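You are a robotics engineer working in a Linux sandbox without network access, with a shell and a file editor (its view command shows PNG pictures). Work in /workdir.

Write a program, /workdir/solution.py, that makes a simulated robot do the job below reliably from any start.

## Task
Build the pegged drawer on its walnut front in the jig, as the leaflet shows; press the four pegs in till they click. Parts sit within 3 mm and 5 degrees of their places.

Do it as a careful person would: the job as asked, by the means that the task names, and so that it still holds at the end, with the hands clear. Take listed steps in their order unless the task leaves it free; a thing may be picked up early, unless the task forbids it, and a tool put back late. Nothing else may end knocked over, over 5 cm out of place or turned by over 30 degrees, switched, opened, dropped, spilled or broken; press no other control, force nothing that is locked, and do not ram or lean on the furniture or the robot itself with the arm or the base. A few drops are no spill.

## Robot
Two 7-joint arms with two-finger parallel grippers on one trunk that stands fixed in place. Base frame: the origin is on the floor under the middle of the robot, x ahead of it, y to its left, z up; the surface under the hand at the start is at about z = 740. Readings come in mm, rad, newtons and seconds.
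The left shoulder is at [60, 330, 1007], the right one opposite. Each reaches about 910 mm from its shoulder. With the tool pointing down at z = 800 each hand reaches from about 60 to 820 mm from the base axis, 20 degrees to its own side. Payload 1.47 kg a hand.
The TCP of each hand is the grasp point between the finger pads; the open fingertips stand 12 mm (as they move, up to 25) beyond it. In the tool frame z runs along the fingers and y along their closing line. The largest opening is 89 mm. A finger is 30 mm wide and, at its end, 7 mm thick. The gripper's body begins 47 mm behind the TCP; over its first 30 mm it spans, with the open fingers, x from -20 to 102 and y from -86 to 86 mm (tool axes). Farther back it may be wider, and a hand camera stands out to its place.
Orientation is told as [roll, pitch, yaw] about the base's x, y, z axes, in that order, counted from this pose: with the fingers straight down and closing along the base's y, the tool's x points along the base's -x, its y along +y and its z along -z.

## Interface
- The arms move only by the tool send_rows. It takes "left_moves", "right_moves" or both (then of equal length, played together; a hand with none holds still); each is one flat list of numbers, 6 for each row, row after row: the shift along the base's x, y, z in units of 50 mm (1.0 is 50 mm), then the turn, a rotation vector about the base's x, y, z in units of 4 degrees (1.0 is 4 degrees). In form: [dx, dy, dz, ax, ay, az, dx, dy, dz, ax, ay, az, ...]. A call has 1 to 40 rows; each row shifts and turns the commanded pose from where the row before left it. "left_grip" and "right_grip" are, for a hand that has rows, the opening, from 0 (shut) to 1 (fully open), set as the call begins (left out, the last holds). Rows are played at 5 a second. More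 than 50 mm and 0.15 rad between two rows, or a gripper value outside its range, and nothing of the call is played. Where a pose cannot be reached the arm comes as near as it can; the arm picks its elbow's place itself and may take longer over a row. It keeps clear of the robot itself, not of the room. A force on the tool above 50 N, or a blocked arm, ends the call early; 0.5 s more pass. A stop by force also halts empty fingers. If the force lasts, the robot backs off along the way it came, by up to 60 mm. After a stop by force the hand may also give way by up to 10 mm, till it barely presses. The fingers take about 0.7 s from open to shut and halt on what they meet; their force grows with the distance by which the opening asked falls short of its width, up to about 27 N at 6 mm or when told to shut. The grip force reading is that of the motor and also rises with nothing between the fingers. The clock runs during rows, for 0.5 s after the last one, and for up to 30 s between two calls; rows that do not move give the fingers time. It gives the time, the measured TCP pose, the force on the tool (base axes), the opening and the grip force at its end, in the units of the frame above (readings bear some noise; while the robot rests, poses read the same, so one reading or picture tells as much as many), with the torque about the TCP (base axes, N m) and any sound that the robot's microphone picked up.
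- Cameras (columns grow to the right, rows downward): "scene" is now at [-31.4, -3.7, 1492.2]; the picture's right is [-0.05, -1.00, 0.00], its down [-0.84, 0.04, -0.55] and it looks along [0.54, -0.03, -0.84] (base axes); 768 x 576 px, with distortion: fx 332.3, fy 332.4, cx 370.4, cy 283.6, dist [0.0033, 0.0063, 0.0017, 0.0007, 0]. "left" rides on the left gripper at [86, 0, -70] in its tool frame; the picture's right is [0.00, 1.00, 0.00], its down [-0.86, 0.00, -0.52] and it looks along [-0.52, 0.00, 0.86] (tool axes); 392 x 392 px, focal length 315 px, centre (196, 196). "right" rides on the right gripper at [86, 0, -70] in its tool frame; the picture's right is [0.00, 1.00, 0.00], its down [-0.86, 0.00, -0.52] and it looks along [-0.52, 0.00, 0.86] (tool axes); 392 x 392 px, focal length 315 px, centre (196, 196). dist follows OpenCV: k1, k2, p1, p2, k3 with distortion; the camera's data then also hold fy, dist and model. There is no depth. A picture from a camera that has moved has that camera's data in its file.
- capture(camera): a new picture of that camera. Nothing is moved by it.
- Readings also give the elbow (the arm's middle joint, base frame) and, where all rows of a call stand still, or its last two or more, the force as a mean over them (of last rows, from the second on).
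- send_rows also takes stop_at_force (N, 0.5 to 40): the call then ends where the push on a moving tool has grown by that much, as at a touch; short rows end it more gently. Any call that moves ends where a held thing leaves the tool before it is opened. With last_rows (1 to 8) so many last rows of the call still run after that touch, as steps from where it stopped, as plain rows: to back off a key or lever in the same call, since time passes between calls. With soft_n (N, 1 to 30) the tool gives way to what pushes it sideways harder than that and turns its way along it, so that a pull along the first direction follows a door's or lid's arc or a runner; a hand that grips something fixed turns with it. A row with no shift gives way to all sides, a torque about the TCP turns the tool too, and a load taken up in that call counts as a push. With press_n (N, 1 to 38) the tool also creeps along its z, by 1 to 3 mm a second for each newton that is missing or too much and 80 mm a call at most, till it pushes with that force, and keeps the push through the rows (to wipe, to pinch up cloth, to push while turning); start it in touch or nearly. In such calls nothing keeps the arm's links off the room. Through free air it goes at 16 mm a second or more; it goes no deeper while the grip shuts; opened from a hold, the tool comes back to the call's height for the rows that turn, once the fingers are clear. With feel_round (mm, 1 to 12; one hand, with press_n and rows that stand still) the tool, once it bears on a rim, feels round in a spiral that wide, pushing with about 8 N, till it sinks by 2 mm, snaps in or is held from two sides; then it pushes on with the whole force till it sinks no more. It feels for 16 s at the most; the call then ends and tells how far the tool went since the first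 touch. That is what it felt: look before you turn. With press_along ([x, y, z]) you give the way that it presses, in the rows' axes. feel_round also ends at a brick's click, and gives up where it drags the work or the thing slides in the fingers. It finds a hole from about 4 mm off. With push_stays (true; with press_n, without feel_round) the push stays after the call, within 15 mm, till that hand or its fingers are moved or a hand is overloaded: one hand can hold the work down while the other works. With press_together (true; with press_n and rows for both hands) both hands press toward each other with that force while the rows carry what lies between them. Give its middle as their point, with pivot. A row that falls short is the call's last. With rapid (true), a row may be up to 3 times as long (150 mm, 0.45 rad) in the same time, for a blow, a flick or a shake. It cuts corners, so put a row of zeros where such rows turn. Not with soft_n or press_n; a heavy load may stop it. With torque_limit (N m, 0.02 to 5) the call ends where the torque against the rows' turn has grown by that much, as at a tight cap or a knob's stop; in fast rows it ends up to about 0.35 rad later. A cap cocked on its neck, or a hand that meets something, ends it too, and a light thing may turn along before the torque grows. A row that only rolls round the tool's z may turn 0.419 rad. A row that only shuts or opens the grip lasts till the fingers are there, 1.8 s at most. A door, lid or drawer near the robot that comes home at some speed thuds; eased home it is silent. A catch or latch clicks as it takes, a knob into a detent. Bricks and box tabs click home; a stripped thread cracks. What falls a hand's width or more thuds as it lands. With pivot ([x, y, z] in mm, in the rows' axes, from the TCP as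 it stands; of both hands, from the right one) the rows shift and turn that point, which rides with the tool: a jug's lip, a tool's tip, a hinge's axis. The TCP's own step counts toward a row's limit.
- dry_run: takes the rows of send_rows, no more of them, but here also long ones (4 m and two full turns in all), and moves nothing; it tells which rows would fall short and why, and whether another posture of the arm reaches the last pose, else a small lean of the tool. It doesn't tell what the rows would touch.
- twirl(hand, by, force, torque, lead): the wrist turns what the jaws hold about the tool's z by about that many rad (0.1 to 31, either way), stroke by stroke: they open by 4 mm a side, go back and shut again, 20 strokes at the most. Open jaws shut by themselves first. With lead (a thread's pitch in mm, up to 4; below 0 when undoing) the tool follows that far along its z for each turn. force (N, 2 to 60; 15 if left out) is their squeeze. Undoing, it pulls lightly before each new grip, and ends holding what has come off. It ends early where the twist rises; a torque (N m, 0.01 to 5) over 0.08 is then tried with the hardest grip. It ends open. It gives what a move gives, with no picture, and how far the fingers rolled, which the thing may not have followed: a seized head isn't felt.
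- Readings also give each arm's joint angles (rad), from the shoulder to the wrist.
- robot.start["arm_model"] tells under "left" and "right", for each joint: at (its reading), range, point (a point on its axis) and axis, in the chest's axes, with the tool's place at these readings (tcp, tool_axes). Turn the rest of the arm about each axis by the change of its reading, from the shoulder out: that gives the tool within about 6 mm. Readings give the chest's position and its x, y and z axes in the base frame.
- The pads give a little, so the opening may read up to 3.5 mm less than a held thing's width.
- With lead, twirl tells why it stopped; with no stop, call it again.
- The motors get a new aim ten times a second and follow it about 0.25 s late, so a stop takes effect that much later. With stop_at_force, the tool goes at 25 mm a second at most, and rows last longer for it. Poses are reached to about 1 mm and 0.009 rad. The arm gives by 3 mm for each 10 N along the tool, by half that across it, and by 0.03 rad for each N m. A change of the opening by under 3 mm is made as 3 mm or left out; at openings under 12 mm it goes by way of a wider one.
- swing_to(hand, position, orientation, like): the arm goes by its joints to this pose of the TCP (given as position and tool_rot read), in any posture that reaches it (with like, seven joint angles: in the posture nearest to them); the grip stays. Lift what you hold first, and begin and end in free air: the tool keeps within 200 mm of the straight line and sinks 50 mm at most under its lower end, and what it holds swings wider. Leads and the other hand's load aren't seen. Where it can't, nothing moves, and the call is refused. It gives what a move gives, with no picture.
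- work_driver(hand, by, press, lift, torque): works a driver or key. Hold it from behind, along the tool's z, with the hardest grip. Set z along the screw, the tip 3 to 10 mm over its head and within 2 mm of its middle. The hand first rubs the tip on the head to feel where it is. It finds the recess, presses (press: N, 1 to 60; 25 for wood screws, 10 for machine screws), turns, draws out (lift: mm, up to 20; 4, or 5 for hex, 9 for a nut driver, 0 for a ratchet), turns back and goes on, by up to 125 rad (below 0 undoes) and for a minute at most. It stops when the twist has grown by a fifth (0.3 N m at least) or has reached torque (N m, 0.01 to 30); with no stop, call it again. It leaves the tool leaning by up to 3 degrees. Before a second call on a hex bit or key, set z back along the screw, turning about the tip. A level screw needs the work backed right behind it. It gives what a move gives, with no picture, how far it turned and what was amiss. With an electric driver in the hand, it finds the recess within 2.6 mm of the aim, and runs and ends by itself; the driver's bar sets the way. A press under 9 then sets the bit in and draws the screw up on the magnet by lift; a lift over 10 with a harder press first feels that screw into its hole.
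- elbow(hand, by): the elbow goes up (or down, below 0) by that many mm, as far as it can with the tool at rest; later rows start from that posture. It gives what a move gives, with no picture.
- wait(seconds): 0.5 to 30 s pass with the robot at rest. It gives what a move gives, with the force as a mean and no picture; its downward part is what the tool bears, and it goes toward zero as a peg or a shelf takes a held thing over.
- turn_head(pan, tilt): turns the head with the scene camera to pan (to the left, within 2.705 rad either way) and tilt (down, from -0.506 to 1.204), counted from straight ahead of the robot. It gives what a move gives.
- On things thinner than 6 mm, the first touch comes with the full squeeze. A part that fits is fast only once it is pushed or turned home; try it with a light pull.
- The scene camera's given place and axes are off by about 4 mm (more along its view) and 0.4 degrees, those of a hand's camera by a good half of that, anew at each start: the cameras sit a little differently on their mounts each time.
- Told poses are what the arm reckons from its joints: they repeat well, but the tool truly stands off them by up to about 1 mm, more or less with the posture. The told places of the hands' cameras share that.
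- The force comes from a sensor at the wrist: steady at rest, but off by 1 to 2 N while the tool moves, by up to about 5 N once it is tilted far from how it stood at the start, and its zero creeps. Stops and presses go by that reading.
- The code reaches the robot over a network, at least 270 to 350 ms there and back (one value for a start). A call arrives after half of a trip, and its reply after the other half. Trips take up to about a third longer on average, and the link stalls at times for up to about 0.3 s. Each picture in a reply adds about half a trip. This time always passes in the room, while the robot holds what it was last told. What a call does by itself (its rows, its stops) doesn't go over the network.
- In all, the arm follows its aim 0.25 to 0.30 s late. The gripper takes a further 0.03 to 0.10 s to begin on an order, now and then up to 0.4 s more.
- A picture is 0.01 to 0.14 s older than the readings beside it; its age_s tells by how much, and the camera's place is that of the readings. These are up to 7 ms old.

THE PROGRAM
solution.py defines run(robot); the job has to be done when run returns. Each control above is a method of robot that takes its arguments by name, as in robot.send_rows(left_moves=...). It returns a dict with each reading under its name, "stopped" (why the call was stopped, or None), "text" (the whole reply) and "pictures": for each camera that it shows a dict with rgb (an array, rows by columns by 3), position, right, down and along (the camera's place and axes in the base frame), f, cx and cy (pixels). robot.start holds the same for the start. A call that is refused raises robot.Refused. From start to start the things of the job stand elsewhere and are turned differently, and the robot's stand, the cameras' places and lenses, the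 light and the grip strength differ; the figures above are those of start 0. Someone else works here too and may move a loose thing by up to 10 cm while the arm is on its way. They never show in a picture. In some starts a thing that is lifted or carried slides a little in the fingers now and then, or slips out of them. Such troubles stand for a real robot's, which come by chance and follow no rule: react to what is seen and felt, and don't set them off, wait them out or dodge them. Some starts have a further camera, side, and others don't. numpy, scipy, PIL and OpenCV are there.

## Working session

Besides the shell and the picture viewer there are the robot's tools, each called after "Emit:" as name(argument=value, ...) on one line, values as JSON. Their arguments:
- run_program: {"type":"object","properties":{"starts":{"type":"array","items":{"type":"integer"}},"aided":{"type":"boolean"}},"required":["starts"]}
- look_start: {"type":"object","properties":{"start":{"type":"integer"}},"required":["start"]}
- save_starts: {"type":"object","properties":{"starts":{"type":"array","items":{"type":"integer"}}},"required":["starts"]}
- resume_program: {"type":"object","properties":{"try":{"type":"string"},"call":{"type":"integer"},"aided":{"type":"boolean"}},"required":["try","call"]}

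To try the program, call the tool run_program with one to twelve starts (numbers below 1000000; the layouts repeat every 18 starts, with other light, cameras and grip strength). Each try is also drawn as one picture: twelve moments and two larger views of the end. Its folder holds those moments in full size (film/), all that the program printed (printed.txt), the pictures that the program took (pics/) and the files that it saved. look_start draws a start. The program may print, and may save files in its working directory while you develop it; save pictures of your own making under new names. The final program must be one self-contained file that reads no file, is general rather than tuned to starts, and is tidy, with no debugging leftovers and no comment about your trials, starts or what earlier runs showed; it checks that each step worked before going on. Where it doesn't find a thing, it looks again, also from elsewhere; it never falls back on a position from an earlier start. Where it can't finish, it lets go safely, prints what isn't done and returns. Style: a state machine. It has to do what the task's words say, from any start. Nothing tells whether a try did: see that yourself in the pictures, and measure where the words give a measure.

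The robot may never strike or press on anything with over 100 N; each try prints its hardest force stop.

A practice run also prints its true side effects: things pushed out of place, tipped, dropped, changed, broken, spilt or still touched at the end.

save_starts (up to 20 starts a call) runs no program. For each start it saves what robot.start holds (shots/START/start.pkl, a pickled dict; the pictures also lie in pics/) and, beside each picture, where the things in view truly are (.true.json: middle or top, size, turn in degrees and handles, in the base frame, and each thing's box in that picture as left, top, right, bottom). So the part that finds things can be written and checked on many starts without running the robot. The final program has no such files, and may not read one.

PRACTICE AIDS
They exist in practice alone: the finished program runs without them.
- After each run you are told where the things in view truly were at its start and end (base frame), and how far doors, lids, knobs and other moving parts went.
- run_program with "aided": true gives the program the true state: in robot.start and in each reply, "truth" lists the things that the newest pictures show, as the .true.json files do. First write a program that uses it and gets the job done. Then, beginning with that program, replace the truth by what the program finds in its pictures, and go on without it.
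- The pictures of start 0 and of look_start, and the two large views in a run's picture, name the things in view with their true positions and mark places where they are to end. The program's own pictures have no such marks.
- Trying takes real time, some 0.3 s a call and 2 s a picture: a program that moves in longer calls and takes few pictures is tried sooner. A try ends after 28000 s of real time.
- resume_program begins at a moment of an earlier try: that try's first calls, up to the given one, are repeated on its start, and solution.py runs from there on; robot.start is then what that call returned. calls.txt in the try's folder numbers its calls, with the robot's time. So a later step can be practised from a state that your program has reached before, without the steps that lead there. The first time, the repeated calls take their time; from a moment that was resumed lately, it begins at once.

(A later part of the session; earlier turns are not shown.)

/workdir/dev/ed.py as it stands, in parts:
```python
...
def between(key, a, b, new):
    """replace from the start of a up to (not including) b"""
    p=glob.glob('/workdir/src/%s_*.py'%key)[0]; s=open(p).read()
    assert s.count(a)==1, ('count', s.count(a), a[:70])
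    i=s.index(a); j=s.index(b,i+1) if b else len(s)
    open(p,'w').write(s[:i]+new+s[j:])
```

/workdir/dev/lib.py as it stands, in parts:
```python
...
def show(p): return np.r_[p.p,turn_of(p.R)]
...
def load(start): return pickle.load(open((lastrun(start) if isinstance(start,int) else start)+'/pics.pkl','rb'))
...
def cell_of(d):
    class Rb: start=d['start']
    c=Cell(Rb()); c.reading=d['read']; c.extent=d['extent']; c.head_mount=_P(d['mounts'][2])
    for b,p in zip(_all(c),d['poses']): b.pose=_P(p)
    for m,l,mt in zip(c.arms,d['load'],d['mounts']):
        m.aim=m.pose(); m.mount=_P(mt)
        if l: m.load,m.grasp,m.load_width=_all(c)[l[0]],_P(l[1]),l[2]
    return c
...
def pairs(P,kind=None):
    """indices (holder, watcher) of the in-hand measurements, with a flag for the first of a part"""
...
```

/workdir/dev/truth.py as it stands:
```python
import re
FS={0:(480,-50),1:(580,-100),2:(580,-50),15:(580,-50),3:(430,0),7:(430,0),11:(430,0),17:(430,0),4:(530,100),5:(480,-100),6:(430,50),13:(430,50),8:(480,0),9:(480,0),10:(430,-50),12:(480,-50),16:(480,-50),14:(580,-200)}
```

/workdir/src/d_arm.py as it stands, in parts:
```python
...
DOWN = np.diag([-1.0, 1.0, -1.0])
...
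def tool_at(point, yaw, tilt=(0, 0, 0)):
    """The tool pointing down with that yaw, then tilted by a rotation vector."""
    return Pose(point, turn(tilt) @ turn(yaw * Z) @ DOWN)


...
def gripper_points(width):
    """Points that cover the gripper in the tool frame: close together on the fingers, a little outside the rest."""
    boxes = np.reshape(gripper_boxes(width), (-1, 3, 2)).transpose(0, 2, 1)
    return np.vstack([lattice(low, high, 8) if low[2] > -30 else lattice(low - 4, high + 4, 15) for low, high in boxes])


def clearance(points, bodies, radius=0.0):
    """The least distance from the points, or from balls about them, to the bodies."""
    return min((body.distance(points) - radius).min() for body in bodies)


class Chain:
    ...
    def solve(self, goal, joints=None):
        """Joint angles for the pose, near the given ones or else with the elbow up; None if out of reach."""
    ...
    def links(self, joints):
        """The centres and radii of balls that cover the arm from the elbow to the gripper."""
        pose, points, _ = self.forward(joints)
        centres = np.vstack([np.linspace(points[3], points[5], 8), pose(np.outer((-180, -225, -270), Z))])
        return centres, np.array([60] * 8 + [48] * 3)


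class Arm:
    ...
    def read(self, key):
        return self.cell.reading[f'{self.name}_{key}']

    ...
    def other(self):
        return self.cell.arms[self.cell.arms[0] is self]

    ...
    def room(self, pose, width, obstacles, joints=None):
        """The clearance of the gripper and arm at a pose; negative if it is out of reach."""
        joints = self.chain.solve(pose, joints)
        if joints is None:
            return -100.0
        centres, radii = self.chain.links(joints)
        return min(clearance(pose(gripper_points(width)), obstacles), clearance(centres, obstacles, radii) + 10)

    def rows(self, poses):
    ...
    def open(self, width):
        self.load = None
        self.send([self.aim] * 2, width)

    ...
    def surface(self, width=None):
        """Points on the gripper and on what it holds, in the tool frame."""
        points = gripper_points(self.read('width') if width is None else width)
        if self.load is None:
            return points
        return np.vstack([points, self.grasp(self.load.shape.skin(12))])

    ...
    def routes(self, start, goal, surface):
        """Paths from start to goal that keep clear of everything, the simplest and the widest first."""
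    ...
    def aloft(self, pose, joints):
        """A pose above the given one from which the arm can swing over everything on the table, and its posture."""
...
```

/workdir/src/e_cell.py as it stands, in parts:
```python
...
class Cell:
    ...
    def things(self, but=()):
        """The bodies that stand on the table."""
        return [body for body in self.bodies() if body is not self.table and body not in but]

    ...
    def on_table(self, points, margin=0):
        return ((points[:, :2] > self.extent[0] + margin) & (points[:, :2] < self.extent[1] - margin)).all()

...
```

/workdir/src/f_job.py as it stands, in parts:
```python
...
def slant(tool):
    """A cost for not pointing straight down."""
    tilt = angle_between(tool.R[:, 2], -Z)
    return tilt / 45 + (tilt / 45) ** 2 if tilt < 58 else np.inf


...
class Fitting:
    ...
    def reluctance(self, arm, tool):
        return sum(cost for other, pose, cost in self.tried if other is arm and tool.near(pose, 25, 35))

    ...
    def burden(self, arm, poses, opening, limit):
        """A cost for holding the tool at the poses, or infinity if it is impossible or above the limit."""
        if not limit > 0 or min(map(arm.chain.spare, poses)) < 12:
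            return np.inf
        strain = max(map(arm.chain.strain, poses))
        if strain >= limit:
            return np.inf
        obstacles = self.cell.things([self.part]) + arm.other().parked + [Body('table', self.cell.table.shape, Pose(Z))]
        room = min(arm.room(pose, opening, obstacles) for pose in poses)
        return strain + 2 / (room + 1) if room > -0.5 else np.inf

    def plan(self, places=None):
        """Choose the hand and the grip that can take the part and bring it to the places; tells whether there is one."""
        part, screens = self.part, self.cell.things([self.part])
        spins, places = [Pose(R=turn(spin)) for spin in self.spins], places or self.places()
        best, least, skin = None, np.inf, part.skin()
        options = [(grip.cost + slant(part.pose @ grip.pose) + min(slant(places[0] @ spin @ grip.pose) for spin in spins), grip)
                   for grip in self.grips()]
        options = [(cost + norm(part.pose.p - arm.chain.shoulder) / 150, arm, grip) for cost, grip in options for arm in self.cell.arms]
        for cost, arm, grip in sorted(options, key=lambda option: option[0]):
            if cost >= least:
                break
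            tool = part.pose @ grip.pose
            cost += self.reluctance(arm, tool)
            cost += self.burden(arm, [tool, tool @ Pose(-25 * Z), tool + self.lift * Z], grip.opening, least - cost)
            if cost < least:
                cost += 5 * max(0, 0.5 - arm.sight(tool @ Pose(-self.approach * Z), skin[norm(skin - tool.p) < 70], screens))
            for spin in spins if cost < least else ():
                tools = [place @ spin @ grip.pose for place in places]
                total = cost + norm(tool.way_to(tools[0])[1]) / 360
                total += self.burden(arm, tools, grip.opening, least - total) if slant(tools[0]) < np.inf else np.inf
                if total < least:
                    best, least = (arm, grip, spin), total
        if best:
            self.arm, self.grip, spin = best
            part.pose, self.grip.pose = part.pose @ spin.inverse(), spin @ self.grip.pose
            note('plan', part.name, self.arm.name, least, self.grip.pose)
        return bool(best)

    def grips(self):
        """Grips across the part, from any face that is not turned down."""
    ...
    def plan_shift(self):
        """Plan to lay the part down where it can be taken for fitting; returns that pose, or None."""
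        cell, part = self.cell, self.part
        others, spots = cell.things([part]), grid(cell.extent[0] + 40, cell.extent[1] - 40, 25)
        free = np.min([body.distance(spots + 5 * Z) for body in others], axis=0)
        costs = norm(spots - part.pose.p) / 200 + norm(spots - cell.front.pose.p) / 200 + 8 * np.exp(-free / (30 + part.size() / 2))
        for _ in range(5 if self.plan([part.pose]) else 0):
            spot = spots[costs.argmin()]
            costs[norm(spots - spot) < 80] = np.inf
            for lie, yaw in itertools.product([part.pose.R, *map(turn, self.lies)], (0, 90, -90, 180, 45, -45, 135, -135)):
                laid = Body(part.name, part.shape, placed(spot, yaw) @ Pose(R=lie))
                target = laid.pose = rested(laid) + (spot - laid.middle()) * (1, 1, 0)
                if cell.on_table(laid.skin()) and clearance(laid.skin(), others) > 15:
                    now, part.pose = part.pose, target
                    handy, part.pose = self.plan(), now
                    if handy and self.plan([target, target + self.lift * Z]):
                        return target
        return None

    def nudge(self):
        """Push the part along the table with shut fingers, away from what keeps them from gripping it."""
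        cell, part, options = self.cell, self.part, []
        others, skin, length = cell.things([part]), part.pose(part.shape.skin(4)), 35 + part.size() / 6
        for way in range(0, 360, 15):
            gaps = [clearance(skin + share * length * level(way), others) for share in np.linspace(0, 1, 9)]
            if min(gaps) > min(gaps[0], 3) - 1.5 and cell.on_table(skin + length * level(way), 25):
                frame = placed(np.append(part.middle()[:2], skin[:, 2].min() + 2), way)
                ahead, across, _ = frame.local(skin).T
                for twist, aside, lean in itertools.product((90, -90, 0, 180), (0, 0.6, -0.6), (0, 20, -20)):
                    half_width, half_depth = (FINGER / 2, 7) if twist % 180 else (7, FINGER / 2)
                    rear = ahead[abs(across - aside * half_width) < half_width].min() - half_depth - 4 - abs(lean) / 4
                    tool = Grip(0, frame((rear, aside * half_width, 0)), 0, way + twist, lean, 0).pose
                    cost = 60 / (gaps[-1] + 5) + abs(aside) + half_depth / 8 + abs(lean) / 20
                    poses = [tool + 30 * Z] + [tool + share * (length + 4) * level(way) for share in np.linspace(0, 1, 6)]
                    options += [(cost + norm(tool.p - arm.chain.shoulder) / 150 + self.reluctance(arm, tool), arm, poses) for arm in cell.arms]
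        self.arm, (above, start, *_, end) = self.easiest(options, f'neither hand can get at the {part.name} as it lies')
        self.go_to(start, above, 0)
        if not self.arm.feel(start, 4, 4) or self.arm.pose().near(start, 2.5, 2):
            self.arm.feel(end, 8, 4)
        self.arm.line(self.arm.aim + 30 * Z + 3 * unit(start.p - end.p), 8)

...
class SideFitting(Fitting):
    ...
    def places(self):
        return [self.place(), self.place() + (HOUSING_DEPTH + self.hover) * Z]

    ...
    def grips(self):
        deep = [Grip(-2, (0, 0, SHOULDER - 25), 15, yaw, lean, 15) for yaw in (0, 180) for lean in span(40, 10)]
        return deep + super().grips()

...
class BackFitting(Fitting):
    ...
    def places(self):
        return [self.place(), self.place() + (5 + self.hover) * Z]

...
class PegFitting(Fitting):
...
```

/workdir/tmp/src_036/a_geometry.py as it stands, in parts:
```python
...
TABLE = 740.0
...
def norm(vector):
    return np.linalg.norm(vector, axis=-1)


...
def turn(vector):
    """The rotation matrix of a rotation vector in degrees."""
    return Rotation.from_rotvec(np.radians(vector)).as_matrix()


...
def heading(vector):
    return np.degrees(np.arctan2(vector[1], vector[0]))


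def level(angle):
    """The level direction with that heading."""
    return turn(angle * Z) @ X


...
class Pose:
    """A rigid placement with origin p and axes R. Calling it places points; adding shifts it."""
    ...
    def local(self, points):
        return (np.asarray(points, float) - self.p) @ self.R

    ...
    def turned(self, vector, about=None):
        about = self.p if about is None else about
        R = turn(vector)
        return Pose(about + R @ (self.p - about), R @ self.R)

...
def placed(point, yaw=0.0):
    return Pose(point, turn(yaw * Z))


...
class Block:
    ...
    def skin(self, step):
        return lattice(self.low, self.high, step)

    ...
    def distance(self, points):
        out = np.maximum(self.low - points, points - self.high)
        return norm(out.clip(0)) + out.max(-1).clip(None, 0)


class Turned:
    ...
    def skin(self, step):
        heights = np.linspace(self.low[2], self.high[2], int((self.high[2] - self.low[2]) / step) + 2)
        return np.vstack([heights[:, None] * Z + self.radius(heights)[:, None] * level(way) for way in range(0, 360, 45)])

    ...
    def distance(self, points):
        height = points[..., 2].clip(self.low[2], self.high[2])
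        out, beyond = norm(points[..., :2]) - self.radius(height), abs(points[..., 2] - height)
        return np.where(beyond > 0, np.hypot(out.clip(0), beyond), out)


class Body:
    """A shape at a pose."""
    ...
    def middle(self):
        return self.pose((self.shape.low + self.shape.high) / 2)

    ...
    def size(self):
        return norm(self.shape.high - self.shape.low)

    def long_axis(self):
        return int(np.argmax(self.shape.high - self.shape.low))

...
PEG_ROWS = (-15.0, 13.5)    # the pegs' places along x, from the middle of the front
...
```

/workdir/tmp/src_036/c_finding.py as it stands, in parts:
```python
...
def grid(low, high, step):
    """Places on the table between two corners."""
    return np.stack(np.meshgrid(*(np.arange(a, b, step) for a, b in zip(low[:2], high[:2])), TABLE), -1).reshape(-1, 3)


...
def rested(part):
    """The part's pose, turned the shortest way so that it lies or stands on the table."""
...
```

```bash
cd /workdir && cat dev/layout.py | head -30; cat > tmp/t_mc.py <<'EOF'
"""random lying poses: what the planner makes of them"""
exec(open('/workdir/dev/lib.py').read())
import time,collections
kind=sys.argv[1]; rng=np.random.default_rng(int(sys.argv[2])); N=int(sys.argv[3])
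runs=sorted(glob.glob('/workdir/runs/036_*')); stat=collections.Counter()
def fake_travel(arm,goal,width):
    q=arm.chain.solve(goal); top,qt=arm.aloft(goal,q)
    r=arm.cell.reading=dict(arm.cell.reading)
    for a,p,j in ((arm,top,qt),(arm.other(),arm.other().home,arm.other().chain.solve(arm.other().home))):
        r[a.name+'_position']=p.p; r[a.name+'_tool_rot']=Rotation.from_matrix(p.R@DOWN).as_euler('xyz'); r[a.name+'_joint angles']=j; a.aim=p
    return bool(list(itertools.islice(arm.routes(top,goal,arm.surface(width)),1)))
for n in range(N):
    run=runs[rng.integers(len(runs))]
    if run.endswith('103'): continue
    P=load(run); idx={'peg':(9,10,11,12),'side':(5,6),'back':(7,)}[kind]
    i=[i for i,w,f in pairs(P,lambda k:k in idx)]; i=i[rng.integers(len(i))]
    c=cell_of(P[i]); arm=[a for a in c.arms if a.load][0]; part=arm.load; arm.load=None; here=part.pose.p
    f={'peg':lambda:PegFitting(c,part,1 if here[1]>c.front.pose.p[1] else -1,PEG_ROWS[int(here[0]>c.front.pose.p[0])]),'side':lambda:SideFitting(c,1 if part is c.sides[1] else -1),'back':lambda:BackFitting(c)}[kind]()
    others=c.things([part]); src={'peg':c.rack.pose.p,'side':c.side_stand.pose.p,'back':c.front.pose.p-(50,300,0)}[kind]
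    while True:
        p=src+rng.random()*(here-src)+rng.normal(0,90,3); p[2]=TABLE
        lie=(90*Y,) if kind=='peg' else (90*X,-90*X) if kind=='side' else (0*X,180*Y)
        part.pose=placed(p,rng.uniform(0,360))@Pose(R=turn(lie[rng.integers(len(lie))])); part.pose=rested(part)
        sk=part.pose(part.shape.skin(4))
        if c.on_table(sk,10) and clearance(sk,others)>0.5: break
    if rng.random()<0.6:
        # slide toward the nearest thing and line up with it
        for _ in range(400):
            best=part.pose; gap=lambda q:np.min([b.distance(q(part.shape.skin(part.size()/10))) for b in others],axis=0)
            cand=part.pose.turned(rng.normal(0,3)*Z,part.middle())+np.append(rng.normal(0,4,2),0)
            g=gap(cand)
            if g.min()>0.3 and g.mean()<gap(best).mean(): part.pose=cand
    near=sorted((round(float(b.distance(part.skin()).min())),b.name) for b in others)[:2]
    pose=part.pose; t=time.time(); res=None
    for attempt in range(3):
        part.pose=pose
        if f.plan(): how='direct'
        elif f.plan_shift(): how='shift'
        else: how='nudge'
        if how=='nudge':
            class Stop(Exception): pass
            def go(tool,ap,op): raise Stop(tool,ap)
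            f.go_to=go
            try: f.nudge()
            except Trouble: res='NONE'; break
            except Stop as e: tool,ap=e.args; op=0
        else: tool=part.pose@f.grip.pose; ap=tool@Pose(-f.approach*Z); op=f.grip.opening
        if fake_travel(f.arm,ap,op): res=how+'*'*attempt; break
        f.tried.append([f.arm,tool,np.inf])
    stat[res]+=1; part.pose=pose
    if res!='direct': print(n,run[-3:],res,part.middle().round(),round(heading(part.pose.R[:,part.long_axis()])),near,'%.0fs'%(time.time()-t),flush=True)
print(stat)
EOF
(OMP_NUM_THREADS=1 timeout 560 python3 tmp/t_mc.py peg 1 70 > tmp/o1.txt 2>&1 &
OMP_NUM_THREADS=1 timeout 280 python3 tmp/t_mc.py side 1 25 > tmp/o2.txt 2>&1; OMP_NUM_THREADS=1 timeout 280 python3 tmp/t_mc.py back 1 20 > tmp/o3.txt 2>&1 ; wait); cat tmp/o1.txt tmp/o2.txt tmp/o3.txt
```

```text
exec(open('/workdir/dev/truth.py').read())
def true_cell(s):
    """a cell with the true poses of start s (arms parked)"""
    class Rb: start=pickle.load(open(f'/workdir/shots/{s}/start.pkl','rb'))
    c=Cell(Rb()); F=np.array([*FS[s%18],740.])
    T=[t for f in glob.glob(f'/workdir/shots/{s}/pics/*.true.json') for t in json.load(open(f))['things']]
    g=lambda n:[t for t in T if n in t['name']]
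    c.front.pose=Pose(F+30*Z); c.side_stand.pose=Pose(F+(35,280,0)); c.rack.pose=Pose(F+(-100,280,0)); c.bottom_stand.pose=Pose(F+(48,-310,0))
    c.bottom.pose=c.bottom_stand.pose@BOTTOM_SLOT
    for w in (1,-1): c.sides[w].pose=c.side_stand.pose@SIDE_SLOTS[w]
    c.extent=np.array([[F[0]-230,-600],[900,600.]])
    if g('leaf'): l=g('leaf')[0]; c.leaflet.pose=placed(placed(l['centre'],l['yaw']+90)((-96,0,0))*(1,1,0)+740*Z,l['yaw']+90)@LEAFLET_LEAN
    if g('back'): b=g('back')[0]; c.back.pose=placed([*b['centre'][:2],755],b['yaw']+90)
    return c,[t for t in g('peg') if t['tilt']>20][:1]
0 105 NONE [508.  -0. 746.] 94 [(0, 'jig'), (6, 'jig')] 33s
1 109 shift [453. 156. 746.] -97 [(0, 'rack'), (96, 'side stand')] 4s
2 104 shift [483.  -1. 746.] -5 [(0, 'rack'), (38, 'jig')] 4s
3 100 NONE [ 358. -124.  746.] 95 [(0, 'jig'), (6, 'jig')] 35s
8 107 shift [309.  28. 746.] 0 [(35, 'jig'), (40, 'jig')] 3s
9 109 shift [ 662. -168.  746.] 41 [(0, 'jig'), (9, 'jig')] 12s
10 100 nudge [384. 117. 746.] -18 [(0, 'jig'), (11, 'jig')] 18s
11 101 shift [331.  12. 746.] 39 [(15, 'jig'), (20, 'jig')] 4s
12 109 NONE [745.  81. 746.] -43 [(5, 'leaflet'), (67, 'prop')] 5s
13 109 NONE [506. -14. 746.] 104 [(0, 'jig'), (8, 'jig')] 34s
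14 105 shift [461. 149. 746.] 140 [(0, 'rack'), (51, 'jig')] 4s
17 101 NONE [374. 160. 746.] -178 [(0, 'jig'), (17, 'jig')] 29s
18 101 shift [303. 135. 746.] 23 [(42, 'jig'), (57, 'rack')] 3s
19 102 shift [354. 171. 746.] 95 [(0, 'rack'), (58, 'peg')] 6s
20 100 shift [457. 121. 746.] 165 [(8, 'jig'), (22, 'jig')] 5s
21 100 shift [ 552. -189.  746.] -152 [(37, 'jig'), (53, 'bottom stand')] 2s
23 107 shift [515.  15. 746.] 78 [(11, 'jig'), (17, 'jig')] 5s
25 108 NONE [762.  99. 746.] 105 [(0, 'prop'), (75, 'leaflet')] 4s
26 111 shift [298. 349. 746.] 115 [(0, 'rack'), (97, 'side stand')] 3s
27 100 NONE [631. -27. 746.] -7 [(0, 'leaflet'), (87, 'prop')] 27s
29 111 shift [349. 359. 746.] -39 [(0, 'rack'), (39, 'side stand')] 4s
30 111 NONE [357. 113. 746.] 96 [(1, 'jig'), (10, 'jig')] 31s
31 110 shift [470. 148. 746.] 174 [(0, 'rack'), (47, 'jig')] 4s
32 108 shift [532. 146. 746.] -75 [(3, 'side stand'), (22, 'jig')] 2s
33 110 NONE [508.  77. 746.] -96 [(0, 'jig'), (20, 'jig')] 30s
35 110 NONE [508.  84. 746.] -95 [(1, 'jig'), (26, 'front')] 29s
36 101 shift [353. 164. 746.] -5 [(1, 'jig'), (32, 'jig')] 5s
37 100 shift [302. 168. 746.] 86 [(1, 'rack'), (29, 'peg')] 5s
39 101 nudge [283. 214. 746.] 42 [(9, 'rack'), (72, 'peg')] 12s
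40 106 shift [371. 149. 746.] 179 [(0, 'rack'), (48, 'jig')] 6s
42 110 shift [455. 172. 746.] -95 [(0, 'rack'), (26, 'peg')] 4s
43 107 NONE [357. 107. 746.] -99 [(1, 'jig'), (9, 'jig')] 31s
44 104 shift [504. -14. 746.] 112 [(1, 'rack'), (13, 'jig')] 4s
45 101 NONE [426. 169. 746.] 146 [(0, 'jig'), (13, 'jig')] 23s
46 109 shift [664. 119. 746.] 58 [(0, 'side stand'), (31, 'leaflet')] 6s
51 104 nudge [515. 122. 746.] -126 [(1, 'rack'), (26, 'side stand')] 6s
53 104 NONE [561. -39. 746.] 6 [(0, 'jig'), (12, 'jig')] 33s
54 107 shift [303. 261. 746.] -94 [(0, 'rack'), (97, 'side stand')] 5s
0 105 NONE [739.  15. 748.] -19 [(-1, 'leaflet'), (0, 'prop')] 4s
1 104 NONE [1015.  199.  748.] 90 [(1, 'rail'), (2, 'prop')] 1s
6 101 NONE [ 617. -212.  748.] 0 [(9, 'prop'), (28, 'bottom stand')] 11s
7 101 NONE [671. 177. 748.] -99 [(0, 'leaflet'), (29, 'prop')] 9s
8 101 nudge [551.   3. 748.] 77 [(2, 'leaflet'), (3, 'jig')] 5s
9 100 shift [547.  78. 748.] 80 [(4, 'jig'), (5, 'leaflet')] 3s
11 102 shift [362. -36. 748.] -77 [(1, 'jig'), (5, 'jig')] 7s
14 101 nudge [417. 501. 748.] 100 [(70, 'rack'), (70, 'side stand')] 47s
15 100 shift [586. -45. 748.] 9 [(-1, 'leaflet'), (1, 'jig')] 3s
18 105 NONE [901. -16. 748.] 5 [(-2, 'prop'), (54, 'rail')] 1s
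19 105 nudge [ 679. -230.  748.] -73 [(-6, 'jig'), (-1, 'bottom stand')] 5s
20 102 shift [622. 274. 748.] -40 [(-4, 'side stand'), (39, 'leaflet')] 1s
22 105 nudge [676. -42. 748.] -90 [(-4, 'jig'), (0, 'jig')] 10s
23 111 nudge [329.  58. 748.] -90 [(1, 'jig'), (5, 'jig')] 19s
24 111 NONE [ 421. -316.  748.] -90 [(0, 'back'), (1, 'bottom stand')] 11s
Counter({'direct': 7, 'NONE': 6, 'nudge': 5, 'shift': 4})
0 105 nudge [ 573. -406.  748.] 90 [(2, 'bottom stand'), (23, 'bottom')] 21s
1 104 nudge [ 487. -256.  748.] 90 [(1, 'jig'), (1, 'jig')] 29s
2 100 shift [ 304. -286.  748.] -54 [(53, 'bottom stand'), (68, 'jig')] 5s
3 102 nudge [ 475. -402.  748.] -90 [(0, 'bottom stand'), (22, 'bottom')] 17s
4 106 shift [ 333. -210.  748.] 102 [(52, 'jig'), (69, 'jig')] 4s
5 106 nudge [ 439. -267.  748.] -73 [(0, 'front'), (0, 'jig')] 111s
7 110 nudge [688. -87. 748.] -112 [(-1, 'front'), (-1, 'jig')] 72s
```

```bash
cd /workdir && python3 - <<'EOF'
import sys; sys.path.insert(0,'/workdir/dev'); from ed import *
between('f','''        if not limit > 0 or min(map(arm.chain.spare''','''    def plan(self, places=None):''','''        if not limit > 0 or min(map(arm.chain.spare, poses)) < 12:
            return np.inf
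        obstacles = self.cell.things([self.part]) + arm.other().parked + [Body('table', self.cell.table.shape, Pose(Z))]
        room, strain = np.inf, 0.0
        for pose in poses:
            room = min(room, arm.room(pose, opening, obstacles))
            strain = max(strain, arm.chain.strain(pose) if room > -0.5 else np.inf)
            if strain >= limit:
                return np.inf
        return strain + 2 / (room + 1)

''')
rep('d','''        joints = self.chain.solve(pose, joints)
        if joints is None:
            return -100.0
        centres, radii = self.chain.links(joints)
        return min(clearance(pose(gripper_points(width)), obstacles), clearance(centres, obstacles, radii) + 10)
''','''        room = clearance(pose(gripper_points(width)), obstacles)
        joints = self.chain.solve(pose, joints) if room > -1 else None
        if joints is None:
            return -100.0
        centres, radii = self.chain.links(joints)
        return min(room, clearance(centres, obstacles, radii) + 10)
''')
between('f','''    def nudge(self):''','''        self.arm, (above, start, *_, end)''','''    def escapes(self):
        """The headings along which the part can slide to where it lies more freely, each with a cost and a length."""
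        cell, others, skin = self.cell, self.cell.things([self.part]), self.part.pose(self.part.shape.skin(5))
        lengths = np.arange(0, 300, 6)
        for way in range(0, 360, 10):
            trail = skin + lengths[:, None, None] * level(way)
            low, high = (np.min([body.distance(trail + height * Z).min(1) for body in others], axis=0) for height in (0, 120))
            free = np.cumprod((low > min(low[0], 3) - 1.5 - lengths / 20) & [cell.on_table(points, 25) for points in trail])
            costs = np.where(free * (lengths > 25), 60 / (low.clip(0) + 5) + 150 / (high.clip(0) + 15) + lengths / 40, np.inf)
            if costs.min() < np.inf:
                yield way, costs.min(), min(lengths[costs.argmin()], 50 + self.part.size() / 4)

    def nudge(self):
        """Push the part along the table with shut fingers, away from what keeps them from gripping it."""
        cell, part, options = self.cell, self.part, []
        skin = part.pose(part.shape.skin(3))
        floor = skin[:, 2].min()
        tilts = [0 * Z] + [size * level(way) for size in (18, 35) for way in range(0, 360, 90)]
        for way, cost, length in self.escapes():
            frame = placed(np.append(part.middle()[:2], floor + 1.5), way)
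            ahead, across, _ = frame.local(skin[skin[:, 2] < floor + 15]).T
            for twist, tilt, aside in itertools.product((0, 90, 180, 270), tilts, (0, 4, -4, 10, -10)):
                tool = tool_at((0, 0, 0), twist, tilt)
                points = tool(gripper_points(0))
                tip = points[points[:, 2] < points[:, 2].min() + 6]
                met = abs(across - aside) < np.ptp(tip[:, 1]) / 2
                if met.any():
                    reach = points[points[:, 2] < tip[:, 2].min() + 14, 0].max()
                    tool = frame @ (tool + (ahead[met].min() - 4 - reach, aside - tip[:, 1].mean(), -tip[:, 2].min()))
                    poses = [tool + 30 * Z] + [tool + share * (length + 4) * level(way) for share in np.linspace(0, 1, 7)]
                    price = cost + abs(aside) / 8 + 20 / np.ptp(tip[:, 1]) + norm(tilt) / 20
                    options += [(price + norm(tool.p - arm.chain.shoulder) / 150 + self.reluctance(arm, tool), arm, poses) for arm in cell.arms]
''')
EOF
sed -i 's/if res!=.direct.: print/if res not in ("direct","shift"): print/' tmp/t_mc.py
(OMP_NUM_THREADS=1 timeout 560 python3 tmp/t_mc.py peg 1 56 > tmp/o1.txt 2>&1 &
OMP_NUM_THREADS=1 timeout 280 python3 tmp/t_mc.py side 1 25 > tmp/o2.txt 2>&1; OMP_NUM_THREADS=1 timeout 280 python3 tmp/t_mc.py back 1 20 > tmp/o3.txt 2>&1 ; wait); cat tmp/o1.txt tmp/o2.txt tmp/o3.txt
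```

```text
0 105 nudge [508.  -0. 746.] 94 [(0, 'jig'), (6, 'jig')] 19s
3 100 nudge [ 358. -124.  746.] 95 [(0, 'jig'), (6, 'jig')] 18s
10 100 nudge [384. 117. 746.] -18 [(0, 'jig'), (11, 'jig')] 17s
12 109 NONE [745.  81. 746.] -43 [(5, 'leaflet'), (67, 'prop')] 9s
13 109 nudge [506. -14. 746.] 104 [(0, 'jig'), (8, 'jig')] 18s
17 101 nudge [374. 160. 746.] -178 [(0, 'jig'), (17, 'jig')] 22s
25 108 NONE [762.  99. 746.] 105 [(0, 'prop'), (75, 'leaflet')] 5s
27 100 nudge [631. -27. 746.] -7 [(0, 'leaflet'), (87, 'prop')] 20s
30 111 nudge [357. 113. 746.] 96 [(1, 'jig'), (10, 'jig')] 22s
33 110 nudge [508.  77. 746.] -96 [(0, 'jig'), (20, 'jig')] 20s
35 110 nudge [508.  84. 746.] -95 [(1, 'jig'), (26, 'front')] 21s
39 101 nudge [283. 214. 746.] 42 [(9, 'rack'), (72, 'peg')] 38s
43 107 nudge [357. 107. 746.] -99 [(1, 'jig'), (9, 'jig')] 22s
45 101 nudge [426. 169. 746.] 146 [(0, 'jig'), (13, 'jig')] 11s
51 104 nudge [515. 122. 746.] -126 [(1, 'rack'), (26, 'side stand')] 4s
53 104 nudge [561. -39. 746.] 6 [(0, 'jig'), (12, 'jig')] 17s
Counter({'shift': 22, 'nudge': 14, 'direct': 11, 'NONE': 2})
0 105 NONE [739.  15. 748.] -19 [(-1, 'leaflet'), (0, 'prop')] 14s
1 104 NONE [1015.  199.  748.] 90 [(1, 'rail'), (2, 'prop')] 7s
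6 101 nudge [ 617. -212.  748.] 0 [(9, 'prop'), (28, 'bottom stand')] 15s
7 101 NONE [671. 177. 748.] -99 [(0, 'leaflet'), (29, 'prop')] 24s
8 101 nudge [551.   3. 748.] 77 [(2, 'leaflet'), (3, 'jig')] 8s
14 101 nudge [417. 501. 748.] 100 [(70, 'rack'), (70, 'side stand')] 48s
18 105 nudge [901. -16. 748.] 5 [(-2, 'prop'), (54, 'rail')] 10s
19 105 nudge [ 679. -230.  748.] -73 [(-6, 'jig'), (-1, 'bottom stand')] 13s
22 105 nudge [676. -42. 748.] -90 [(-4, 'jig'), (0, 'jig')] 19s
23 111 nudge [329.  58. 748.] -90 [(1, 'jig'), (5, 'jig')] 40s
24 111 NONE [ 421. -316.  748.] -90 [(0, 'back'), (1, 'bottom stand')] 13s
Counter({'direct': 7, 'nudge': 7, 'NONE': 4, 'shift': 4})
0 105 nudge [ 573. -406.  748.] 90 [(2, 'bottom stand'), (23, 'bottom')] 24s
1 104 nudge [ 487. -256.  748.] 90 [(1, 'jig'), (1, 'jig')] 31s
3 102 nudge [ 475. -402.  748.] -90 [(0, 'bottom stand'), (22, 'bottom')] 21s
5 106 nudge [ 439. -267.  748.] -73 [(0, 'front'), (0, 'jig')] 73s
7 110 nudge [688. -87. 748.] -112 [(-1, 'front'), (-1, 'jig')] 66s
14 109 nudge [ 573. -462.  748.] -89 [(1, 'bottom stand'), (22, 'bottom')] 19s
```

```bash
cd /workdir && python3 - <<'EOF'
import sys; sys.path.insert(0,'/workdir/dev'); from ed import *
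rep('f','1.5 - lengths / 20)','1.5 - np.minimum(lengths / 20, 2.5))')
EOF
cat > tmp/t_a.py <<'EOF'
exec(open('/workdir/dev/lib.py').read())
import time
P=load(101)
for k in (5,6):
  i=[i for i,w,f in pairs(P,lambda j:j==k)][0]
  c=cell_of(P[i]); arm=[a for a in c.arms if a.load][0]; part=arm.load; arm.load=None
  f=SideFitting(c,1 if part is c.sides[1] else -1)
  for lie in (90*X,-90*X):
    part.pose=placed((417,501,740),10)@Pose(R=turn(lie)); part.pose=rested(part); part.pose=part.pose+((417,501,0)-part.middle())*(1,1,0)
    print(part.name,lie,f.plan(),f.plan([part.pose]),c.extent.ravel())
    n=[0,0]
    for g in f.grips():
        pl=[p@g.pose for p in f.places()]
        if slant(pl[0])<np.inf:
            for j,a in enumerate(c.arms): n[j]+=f.burden(a,pl,g.opening,99)<np.inf
    print(n)
    cell=c; others, spots = cell.things([part]), grid(cell.extent[0] + 40, cell.extent[1] - 40, 25)
    free = np.min([body.distance(spots + 5 * Z) for body in others], axis=0)
    costs = norm(spots - part.pose.p) / 200 + norm(spots - cell.front.pose.p) / 200 + 8 * np.exp(-free / (30 + part.size() / 2))
    for _ in range(5):
        spot = spots[costs.argmin()]; costs[norm(spots - spot) < 80] = np.inf; print(spot,end='')
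    t=time.time(); tg=f.plan_shift(); print(tg and show(tg),time.time()-t)
EOF
OMP_NUM_THREADS=1 timeout 500 python3 tmp/t_a.py | cut -c1-170
```

```text
left side [90.  0.  0.] True True [ 198.69 -659.38  909.51  665.61]
[np.int64(51), np.int64(16)]
[413.69 605.62 740.  ][513.69 605.62 740.  ][313.69 605.62 740.  ][463.69 530.62 740.  ][363.69 530.62 740.  ][329.49 590.78 747.5   64.26  76.58  76.58] 0.84823894500732
left side [-90.  -0.  -0.] True True [ 198.69 -659.38  909.51  665.61]
[np.int64(51), np.int64(49)]
[438.69 555.62 740.  ][513.69 605.62 740.  ][363.69 605.62 740.  ][588.69 555.62 740.  ][513.69 505.62 740.  ][453.54 471.42 747.5  -89.75  -7.85   7.85] 0.68993043899536
right side [90.  0.  0.] True True [ 198.69 -659.38  909.51  665.61]
[np.int64(49), np.int64(51)]
[413.69 605.62 740.  ][513.69 605.62 740.  ][313.69 605.62 740.  ][463.69 530.62 740.  ][363.69 530.62 740.  ][329.49 590.78 747.5   64.26  76.58  76.58] 0.90055871009826
right side [-90.  -0.  -0.] False True [ 198.69 -659.38  909.51  665.61]
[np.int64(16), np.int64(51)]
[438.69 555.62 740.  ][513.69 605.62 740.  ][363.69 605.62 740.  ][588.69 555.62 740.  ][513.69 505.62 740.  ]None 24.71339249610901
```

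```bash
cd /workdir && python3 - <<'EOF'
import sys; sys.path.insert(0,'/workdir/dev'); from ed import *
rep('f','''norm(spots - part.pose.p) / 200 + norm''','''norm(spots - part.pose.p) / 400 + norm''')
rep('f','''for _ in range(5 if self.plan([part.pose]) else 0):''','''for _ in range(7 if self.plan([part.pose]) else 0):''')
rep('f','''costs[norm(spots - spot) < 80] = np.inf''','''costs[norm(spots - spot) < 140] = np.inf''')
EOF
OMP_NUM_THREADS=1 timeout 500 python3 tmp/t_a.py | cut -c1-220 | tail -3; cat dev/build.py; cat dev/recorder.py; grep -B3 "TROUBLE.*slipped" runs/03[356]_*/log.txt | grep -A1 "send" | sed 's/  */ /g' | cut -c1-210 | grep -v "^--" | tail -36
```

```text
right side [-90.  -0.  -0.] False True [ 198.69 -659.38  909.51  665.61]
[np.int64(16), np.int64(51)]
[438.69 555.62 740.  ][513.69 605.62 740.  ][363.69 605.62 740.  ][588.69 555.62 740.  ][513.69 505.62 740.  ][238.69  20.12 747.5  -90.     0.     0.  ] 12.70848822593689
"""build.py [final | extra files...]: join src/*.py into solution.py"""
import sys,glob,re
text=''.join(open(f).read() for f in sorted(glob.glob('/workdir/src/[a-z]_*.py')))
if sys.argv[1:]==['final']:
    text=''.join(l for l in text.splitlines(True) if not re.match(r'\s*note\(',l))
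else:
    text+=''.join('\n\n'+open(f).read() for f in sys.argv[1:])+open('/workdir/dev/recorder.py').read()
compile(text,'solution.py','exec')
open('/workdir/solution.py','w').write(text)
print(len(text.splitlines()),'lines')


import pickle as _pk, time as _tm
_LOG = {'pics': [], 't0': _tm.process_time()}
np.set_printoptions(precision=2, suppress=True, linewidth=200)
def _f(a):
    if isinstance(a, Pose): return str(np.r_[a.p, turn_of(a.R)])
    if isinstance(a, (float, np.floating)): return '%.2f' % a
    return str(a)
def show(p): return np.r_[p.p, turn_of(p.R)]
def _all(c): return [c.front, c.side_stand, c.bottom_stand, c.rack, c.leaflet, *c.parts()]
def _p(x): return x and (x.p, x.R)
def _state(cell):
    return dict(read={k: v for k, v in cell.reading.items() if k not in ('pictures', 'text', 'arm_model')}, start=cell.robot.start, extent=cell.extent,
        poses=[_p(b.pose) for b in _all(cell)], mounts=[_p(m.mount) for m in cell.arms] + [_p(cell.head_mount)],
        load=[(_all(cell).index(m.load), _p(m.grasp), m.load_width) if m.load else None for m in cell.arms])
def note(kind, *a):
    if kind == 'picture':
        cam, pic, cell = a
        _LOG['pics'].append(dict(cam=cam, pic=pic, **_state(cell)))
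        _LOG.setdefault('lines', []).append('  pic %d %s t=%.0f' % (len(_LOG['pics']) - 1, cam, cell.reading['clock']))
    elif kind == 'fitted':
        cell, views = a
        for v in views:
            for d in _LOG['pics'][-6:]:
                if np.array_equal(d['pic']['rgb'][200], v.image[200]): d.update(poses=_state(cell)['poses'], slack=v.slack)
    elif kind == 'mask': pass
    elif kind == 'stuck':
        arm, goal = a
        _LOG.setdefault('stuck', []).append(dict(arm=arm.name, goal=(goal.p, goal.R), **_state(arm.cell)))
        _LOG.setdefault('lines', []).append('stuck %s %s' % (arm.name, _f(goal)))
    elif kind in ('send', 'swing'):
        arm, st = a; r = arm.cell.reading; p = arm.pose(); tilt, yaw = tilt_and_yaw(p); _LOG['calls'] = _LOG.get('calls', 0) + 1
        _LOG.setdefault('lines', []).append('  %s %s t=%.1f p=%s tilt=%s yaw=%.1f F=%s w=%.1f q=%s %s %s' % (kind, arm.name[0], r['clock'], np.round(p.p, 1), np.round(tilt[:2], 1), yaw, arm.read('wrist_force'), arm.read('width'), np.round(arm.joints(), 1), (st or '')[:90], r.get('heard') or ''))
    else:
        _LOG.setdefault('lines', []).append(kind + ' ' + ' '.join(_f(x) for x in a))
_run = run
def run(robot):
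    try: _run(robot)
    finally:
        _pk.dump(_LOG['pics'], open('pics.pkl', 'wb'))
        _pk.dump(_LOG.get('stuck', []), open('stuck.pkl', 'wb'))
        open('log.txt', 'w').write('\n'.join(_LOG.get('lines', [])) + '\n')
        print('cpu %.0f s, %d pictures, %d moves' % (_tm.process_time() - _LOG['t0'], len(_LOG['pics']), _LOG.get('calls', 0)))
runs/033_start10/log.txt- send l t=547.8 p=[330.1 175.6 795.6] tilt=[0.1 0.2] yaw=59.7 F=[-0.1, -0.1, -0.2] w=13.1 q=[ 0.4 -0.2 0.2 2.8 0.1 0.5 -1.6] 
runs/033_start10/log.txt- send l t=550.3 p=[330.5 175.8 836.2] tilt=[0.1 0.2] yaw=59.7 F=[-0.1, -0.1, -0.3] w=13.1 q=[ 0.4 -0.3 0.2 2.8 0.1 0.7 -1.6] 
runs/033_start10/log.txt- send l t=556.1 p=[ 357.9 64. 1004.8] tilt=[0.3 0.3] yaw=59.7 F=[-0.3, -0.2, -0.2] w=0.0 q=[ 0.4 -0.3 0.3 2.2 0.1 1.2 -1.4] stopped in row 23 (left hand): the held thing left the tool; 
runs/033_start10/log.txt:TROUBLE the peg slipped out of the fingers
runs/033_start12/log.txt- send l t=532.5 p=[380.5 284.4 794.8] tilt=[0.4 0. ] yaw=-89.9 F=[0.7, -1.6, 0.0] w=13.2 q=[ 0.1 -0.1 0.1 2.8 -0. 0.5 1.7] 
runs/033_start12/log.txt- send l t=535.0 p=[380.6 284.4 834.5] tilt=[0.4 0. ] yaw=-89.9 F=[0.5, -1.4, -0.2] w=12.7 q=[ 0.1 -0.3 0.1 2.7 0. 0.7 1.7] 
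runs/033_start12/log.txt- send l t=541.0 p=[ 439.2 126.2 1001.9] tilt=[ 0.5 -0. ] yaw=-90.0 F=[0.1, -1.4, 0.0] w=0.0 q=[ 0.2 -0.2 0.3 2.1 0. 1.2 2. ] stopped in row 24 (left hand): the held thing left the tool;
runs/033_start12/log.txt:TROUBLE the peg slipped out of the fingers
runs/033_start5/log.txt- send l t=490.8 p=[380.2 233. 794.8] tilt=[-0. 0.1] yaw=-179.9 F=[0.0, 0.2, -0.5] w=13.2 q=[ 0.3 -0.1 0. 2.7 0. 0.5 0.3] 
runs/033_start5/log.txt- send l t=494.0 p=[380.1 233.9 834.4] tilt=[-0. 0.1] yaw=-179.9 F=[-0.1, 0.2, -0.1] w=13.2 q=[ 0.3 -0.2 0. 2.7 0. 0.7 0.3] 
runs/033_start5/log.txt- send l t=499.9 p=[ 438.8 77.2 1001.2] tilt=[0.1 0.2] yaw=-179.9 F=[-0.2, 0.0, -0.1] w=0.0 q=[ 0.4 -0.1 0.2 2. 0. 1.2 0.6] stopped in row 24 (left hand): the held thing left the tool; th
runs/033_start5/log.txt:TROUBLE the peg slipped out of the fingers
runs/035_start12/log.txt- send l t=157.8 p=[515. 195.5 891.5] tilt=[-0.1 0.1] yaw=-179.9 F=[-0.2, -0.6, 0.3] w=35.1 q=[ 0.2 0.1 0.1 2.1 -0. 0.9 0.3] 
runs/035_start12/log.txt- send l t=159.7 p=[515.1 195.5 891.8] tilt=[-0. 0.1] yaw=-179.9 F=[-0.5, -0.4, 0.4] w=14.8 q=[ 0.2 0.1 0.1 2.1 -0. 0.9 0.3] 
runs/035_start12/log.txt- send l t=162.8 p=[515.6 195.8 946.4] tilt=[-0.1 0.4] yaw=-179.9 F=[-0.4, -0.3, -0.2] w=0.0 q=[0.2 0. 0.1 2.1 0. 1.1 0.3] stopped in row 11 (left hand): the held thing left the tool; th
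runs/035_start12/log.txt:TROUBLE the right side slipped out of the fingers
runs/035_start12/log.txt- send r t=477.7 p=[ 646.8 -109.7 762. ] tilt=[-0.5 0. ] yaw=-105.1 F=[-0.2, 0.0, 0.3] w=57.5 q=[ 0.6 0.8 -0.3 1.5 0.2 0.9 -1.1] 
runs/035_start12/log.txt- send r t=479.8 p=[ 646.4 -109.7 792.4] tilt=[-0.5 0.1] yaw=-105.1 F=[-0.1, -0.2, -1.0] w=57.5 q=[ 0.6 0.8 -0.3 1.5 0.2 0.9 -1.1] 
runs/035_start12/log.txt- send r t=482.6 p=[ 646.5 -109.6 842.4] tilt=[-0.7 0.4] yaw=-105.1 F=[0.0, -0.1, 0.2] w=0.0 q=[ 0.6 0.7 -0.3 1.5 0.2 1. -1.1] stopped in row 5 (right hand): the held thing left the tool
runs/035_start12/log.txt:TROUBLE the back slipped out of the fingers
runs/035_start19/log.txt- send r t=395.2 p=[480.7 125.8 795.8] tilt=[ 0. -0.] yaw=179.8 F=[0.0, 0.2, 0.5] w=12.9 q=[ 0.8 0.7 0. 1.6 -0. 0.9 0.8] 
runs/035_start19/log.txt- send r t=397.9 p=[481.3 125.4 836.8] tilt=[ 0.1 -0. ] yaw=179.8 F=[0.1, 0.3, 0.0] w=12.9 q=[ 0.8 0.6 0. 1.5 -0. 1. 0.8] 
runs/035_start19/log.txt- send r t=404.0 p=[ 519.4 -26.5 1004. ] tilt=[ 0.1 -0. ] yaw=179.9 F=[-0.1, 0.2, 0.0] w=0.0 q=[ 0.6 0.3 -0. 1.6 0. 1.3 0.6] stopped in row 24 (right hand): the held thing left the tool;
runs/035_start19/log.txt:TROUBLE the peg slipped out of the fingers
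runs/036_start103/log.txt- send l t=169.0 p=[464.5 295.5 892.1] tilt=[-0.1 -0.7] yaw=-179.8 F=[0.5, -0.1, -0.1] w=34.8 q=[ 0.1 -0.1 -0. 2.4 -0. 0.8 0.1] 
runs/036_start103/log.txt- send l t=170.8 p=[464.2 295.5 891.7] tilt=[-0.1 -0.8] yaw=-179.8 F=[0.6, 0.2, -0.2] w=15.1 q=[ 0.1 -0.1 -0. 2.4 -0. 0.8 0.1] 
runs/036_start103/log.txt- send l t=173.8 p=[464. 295.6 947.8] tilt=[-0.1 -0.9] yaw=-179.8 F=[0.3, 0.2, -0.5] w=0.0 q=[ 0.1 -0.2 -0. 2.3 -0. 1. 0.1] stopped in row 11 (left hand): the held thing left the tool; 
runs/036_start103/log.txt:TROUBLE the right side slipped out of the fingers
runs/036_start110/log.txt- send l t=827.6 p=[544.3 332.1 769.6] tilt=[30.7 25.9] yaw=-50.0 F=[-0.2, 0.1, 0.8] w=12.5 q=[ 0.3 0.8 -0.1 1.6 -0.4 1.4 2.6] 
runs/036_start110/log.txt- send l t=830.0 p=[544.1 332.3 809.8] tilt=[30.8 25.8] yaw=-50.0 F=[-0.2, 0.2, 0.8] w=12.5 q=[ 0.3 0.7 -0.1 1.6 -0.4 1.4 2.6] 
runs/036_start110/log.txt- send l t=833.2 p=[544.1 332.4 931.6] tilt=[30.7 25.8] yaw=-50.0 F=[-0.2, 0.4, 0.5] w=0.0 q=[ 0.3 0.5 -0.1 1.5 -0.4 1.7 2.5] stopped in row 9 (left hand): the held thing left the tool;
runs/036_start110/log.txt:TROUBLE the peg slipped out of the fingers
```

```bash
cd /workdir && wc -l src/*.py && ls dev tmp | head -100 && cat dev/build.py
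```

```text
   295 src/a_geometry.py
   274 src/b_vision.py
   225 src/c_finding.py
   496 src/d_arm.py
   331 src/e_cell.py
   599 src/f_job.py
   128 src/g_run.py
  2348 total
dev:
base.py
build.py
collect.py
crop.py
ed.py
geo.py
layout.py
lib.py
log.sh
mont.py
pic.py
recorder.py
truth.py
x_hull.py
x_scan.py
x_settle.py
x_touch.py

tmp:
a.png
a.py
b.png
c.png
d.png
e.py
e1.py
e2.py
e3.py
lin_new.pkl
lin_old.pkl
m.png
m.py
m0.png
m1.png
m2.png
o1
o1.txt
o2
o2.txt
o3.txt
p1.txt
p2.txt
prof
src_030
src_032b
src_033b
src_035
src_036
t1.py
t2.py
t3.py
t4.py
t5.py
t6.py
t_a.py
t_blob.py
t_cm.py
t_col.py
t_cov.py
t_ex.py
t_h2.py
t_hull.py
t_lin.py
t_lin2.py
t_lin3.py
t_m2.py
t_mc.py
t_meas.py
t_pc.py
t_plan.py
t_prof.py
t_sat.py
t_sh.py
t_st.py
t_st2.py
t_tip.py
t_tone.py
t_w.py
t_watch.py
"""build.py [final | extra files...]: join src/*.py into solution.py"""
import sys,glob,re
text=''.join(open(f).read() for f in sorted(glob.glob('/workdir/src/[a-z]_*.py')))
if sys.argv[1:]==['final']:
    text=''.join(l for l in text.splitlines(True) if not re.match(r'\s*note\(',l))
else:
    text+=''.join('\n\n'+open(f).read() for f in sys.argv[1:])+open('/workdir/dev/recorder.py').read()
compile(text,'solution.py','exec')
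open('/workdir/solution.py','w').write(text)
print(len(text.splitlines()),'lines')
```

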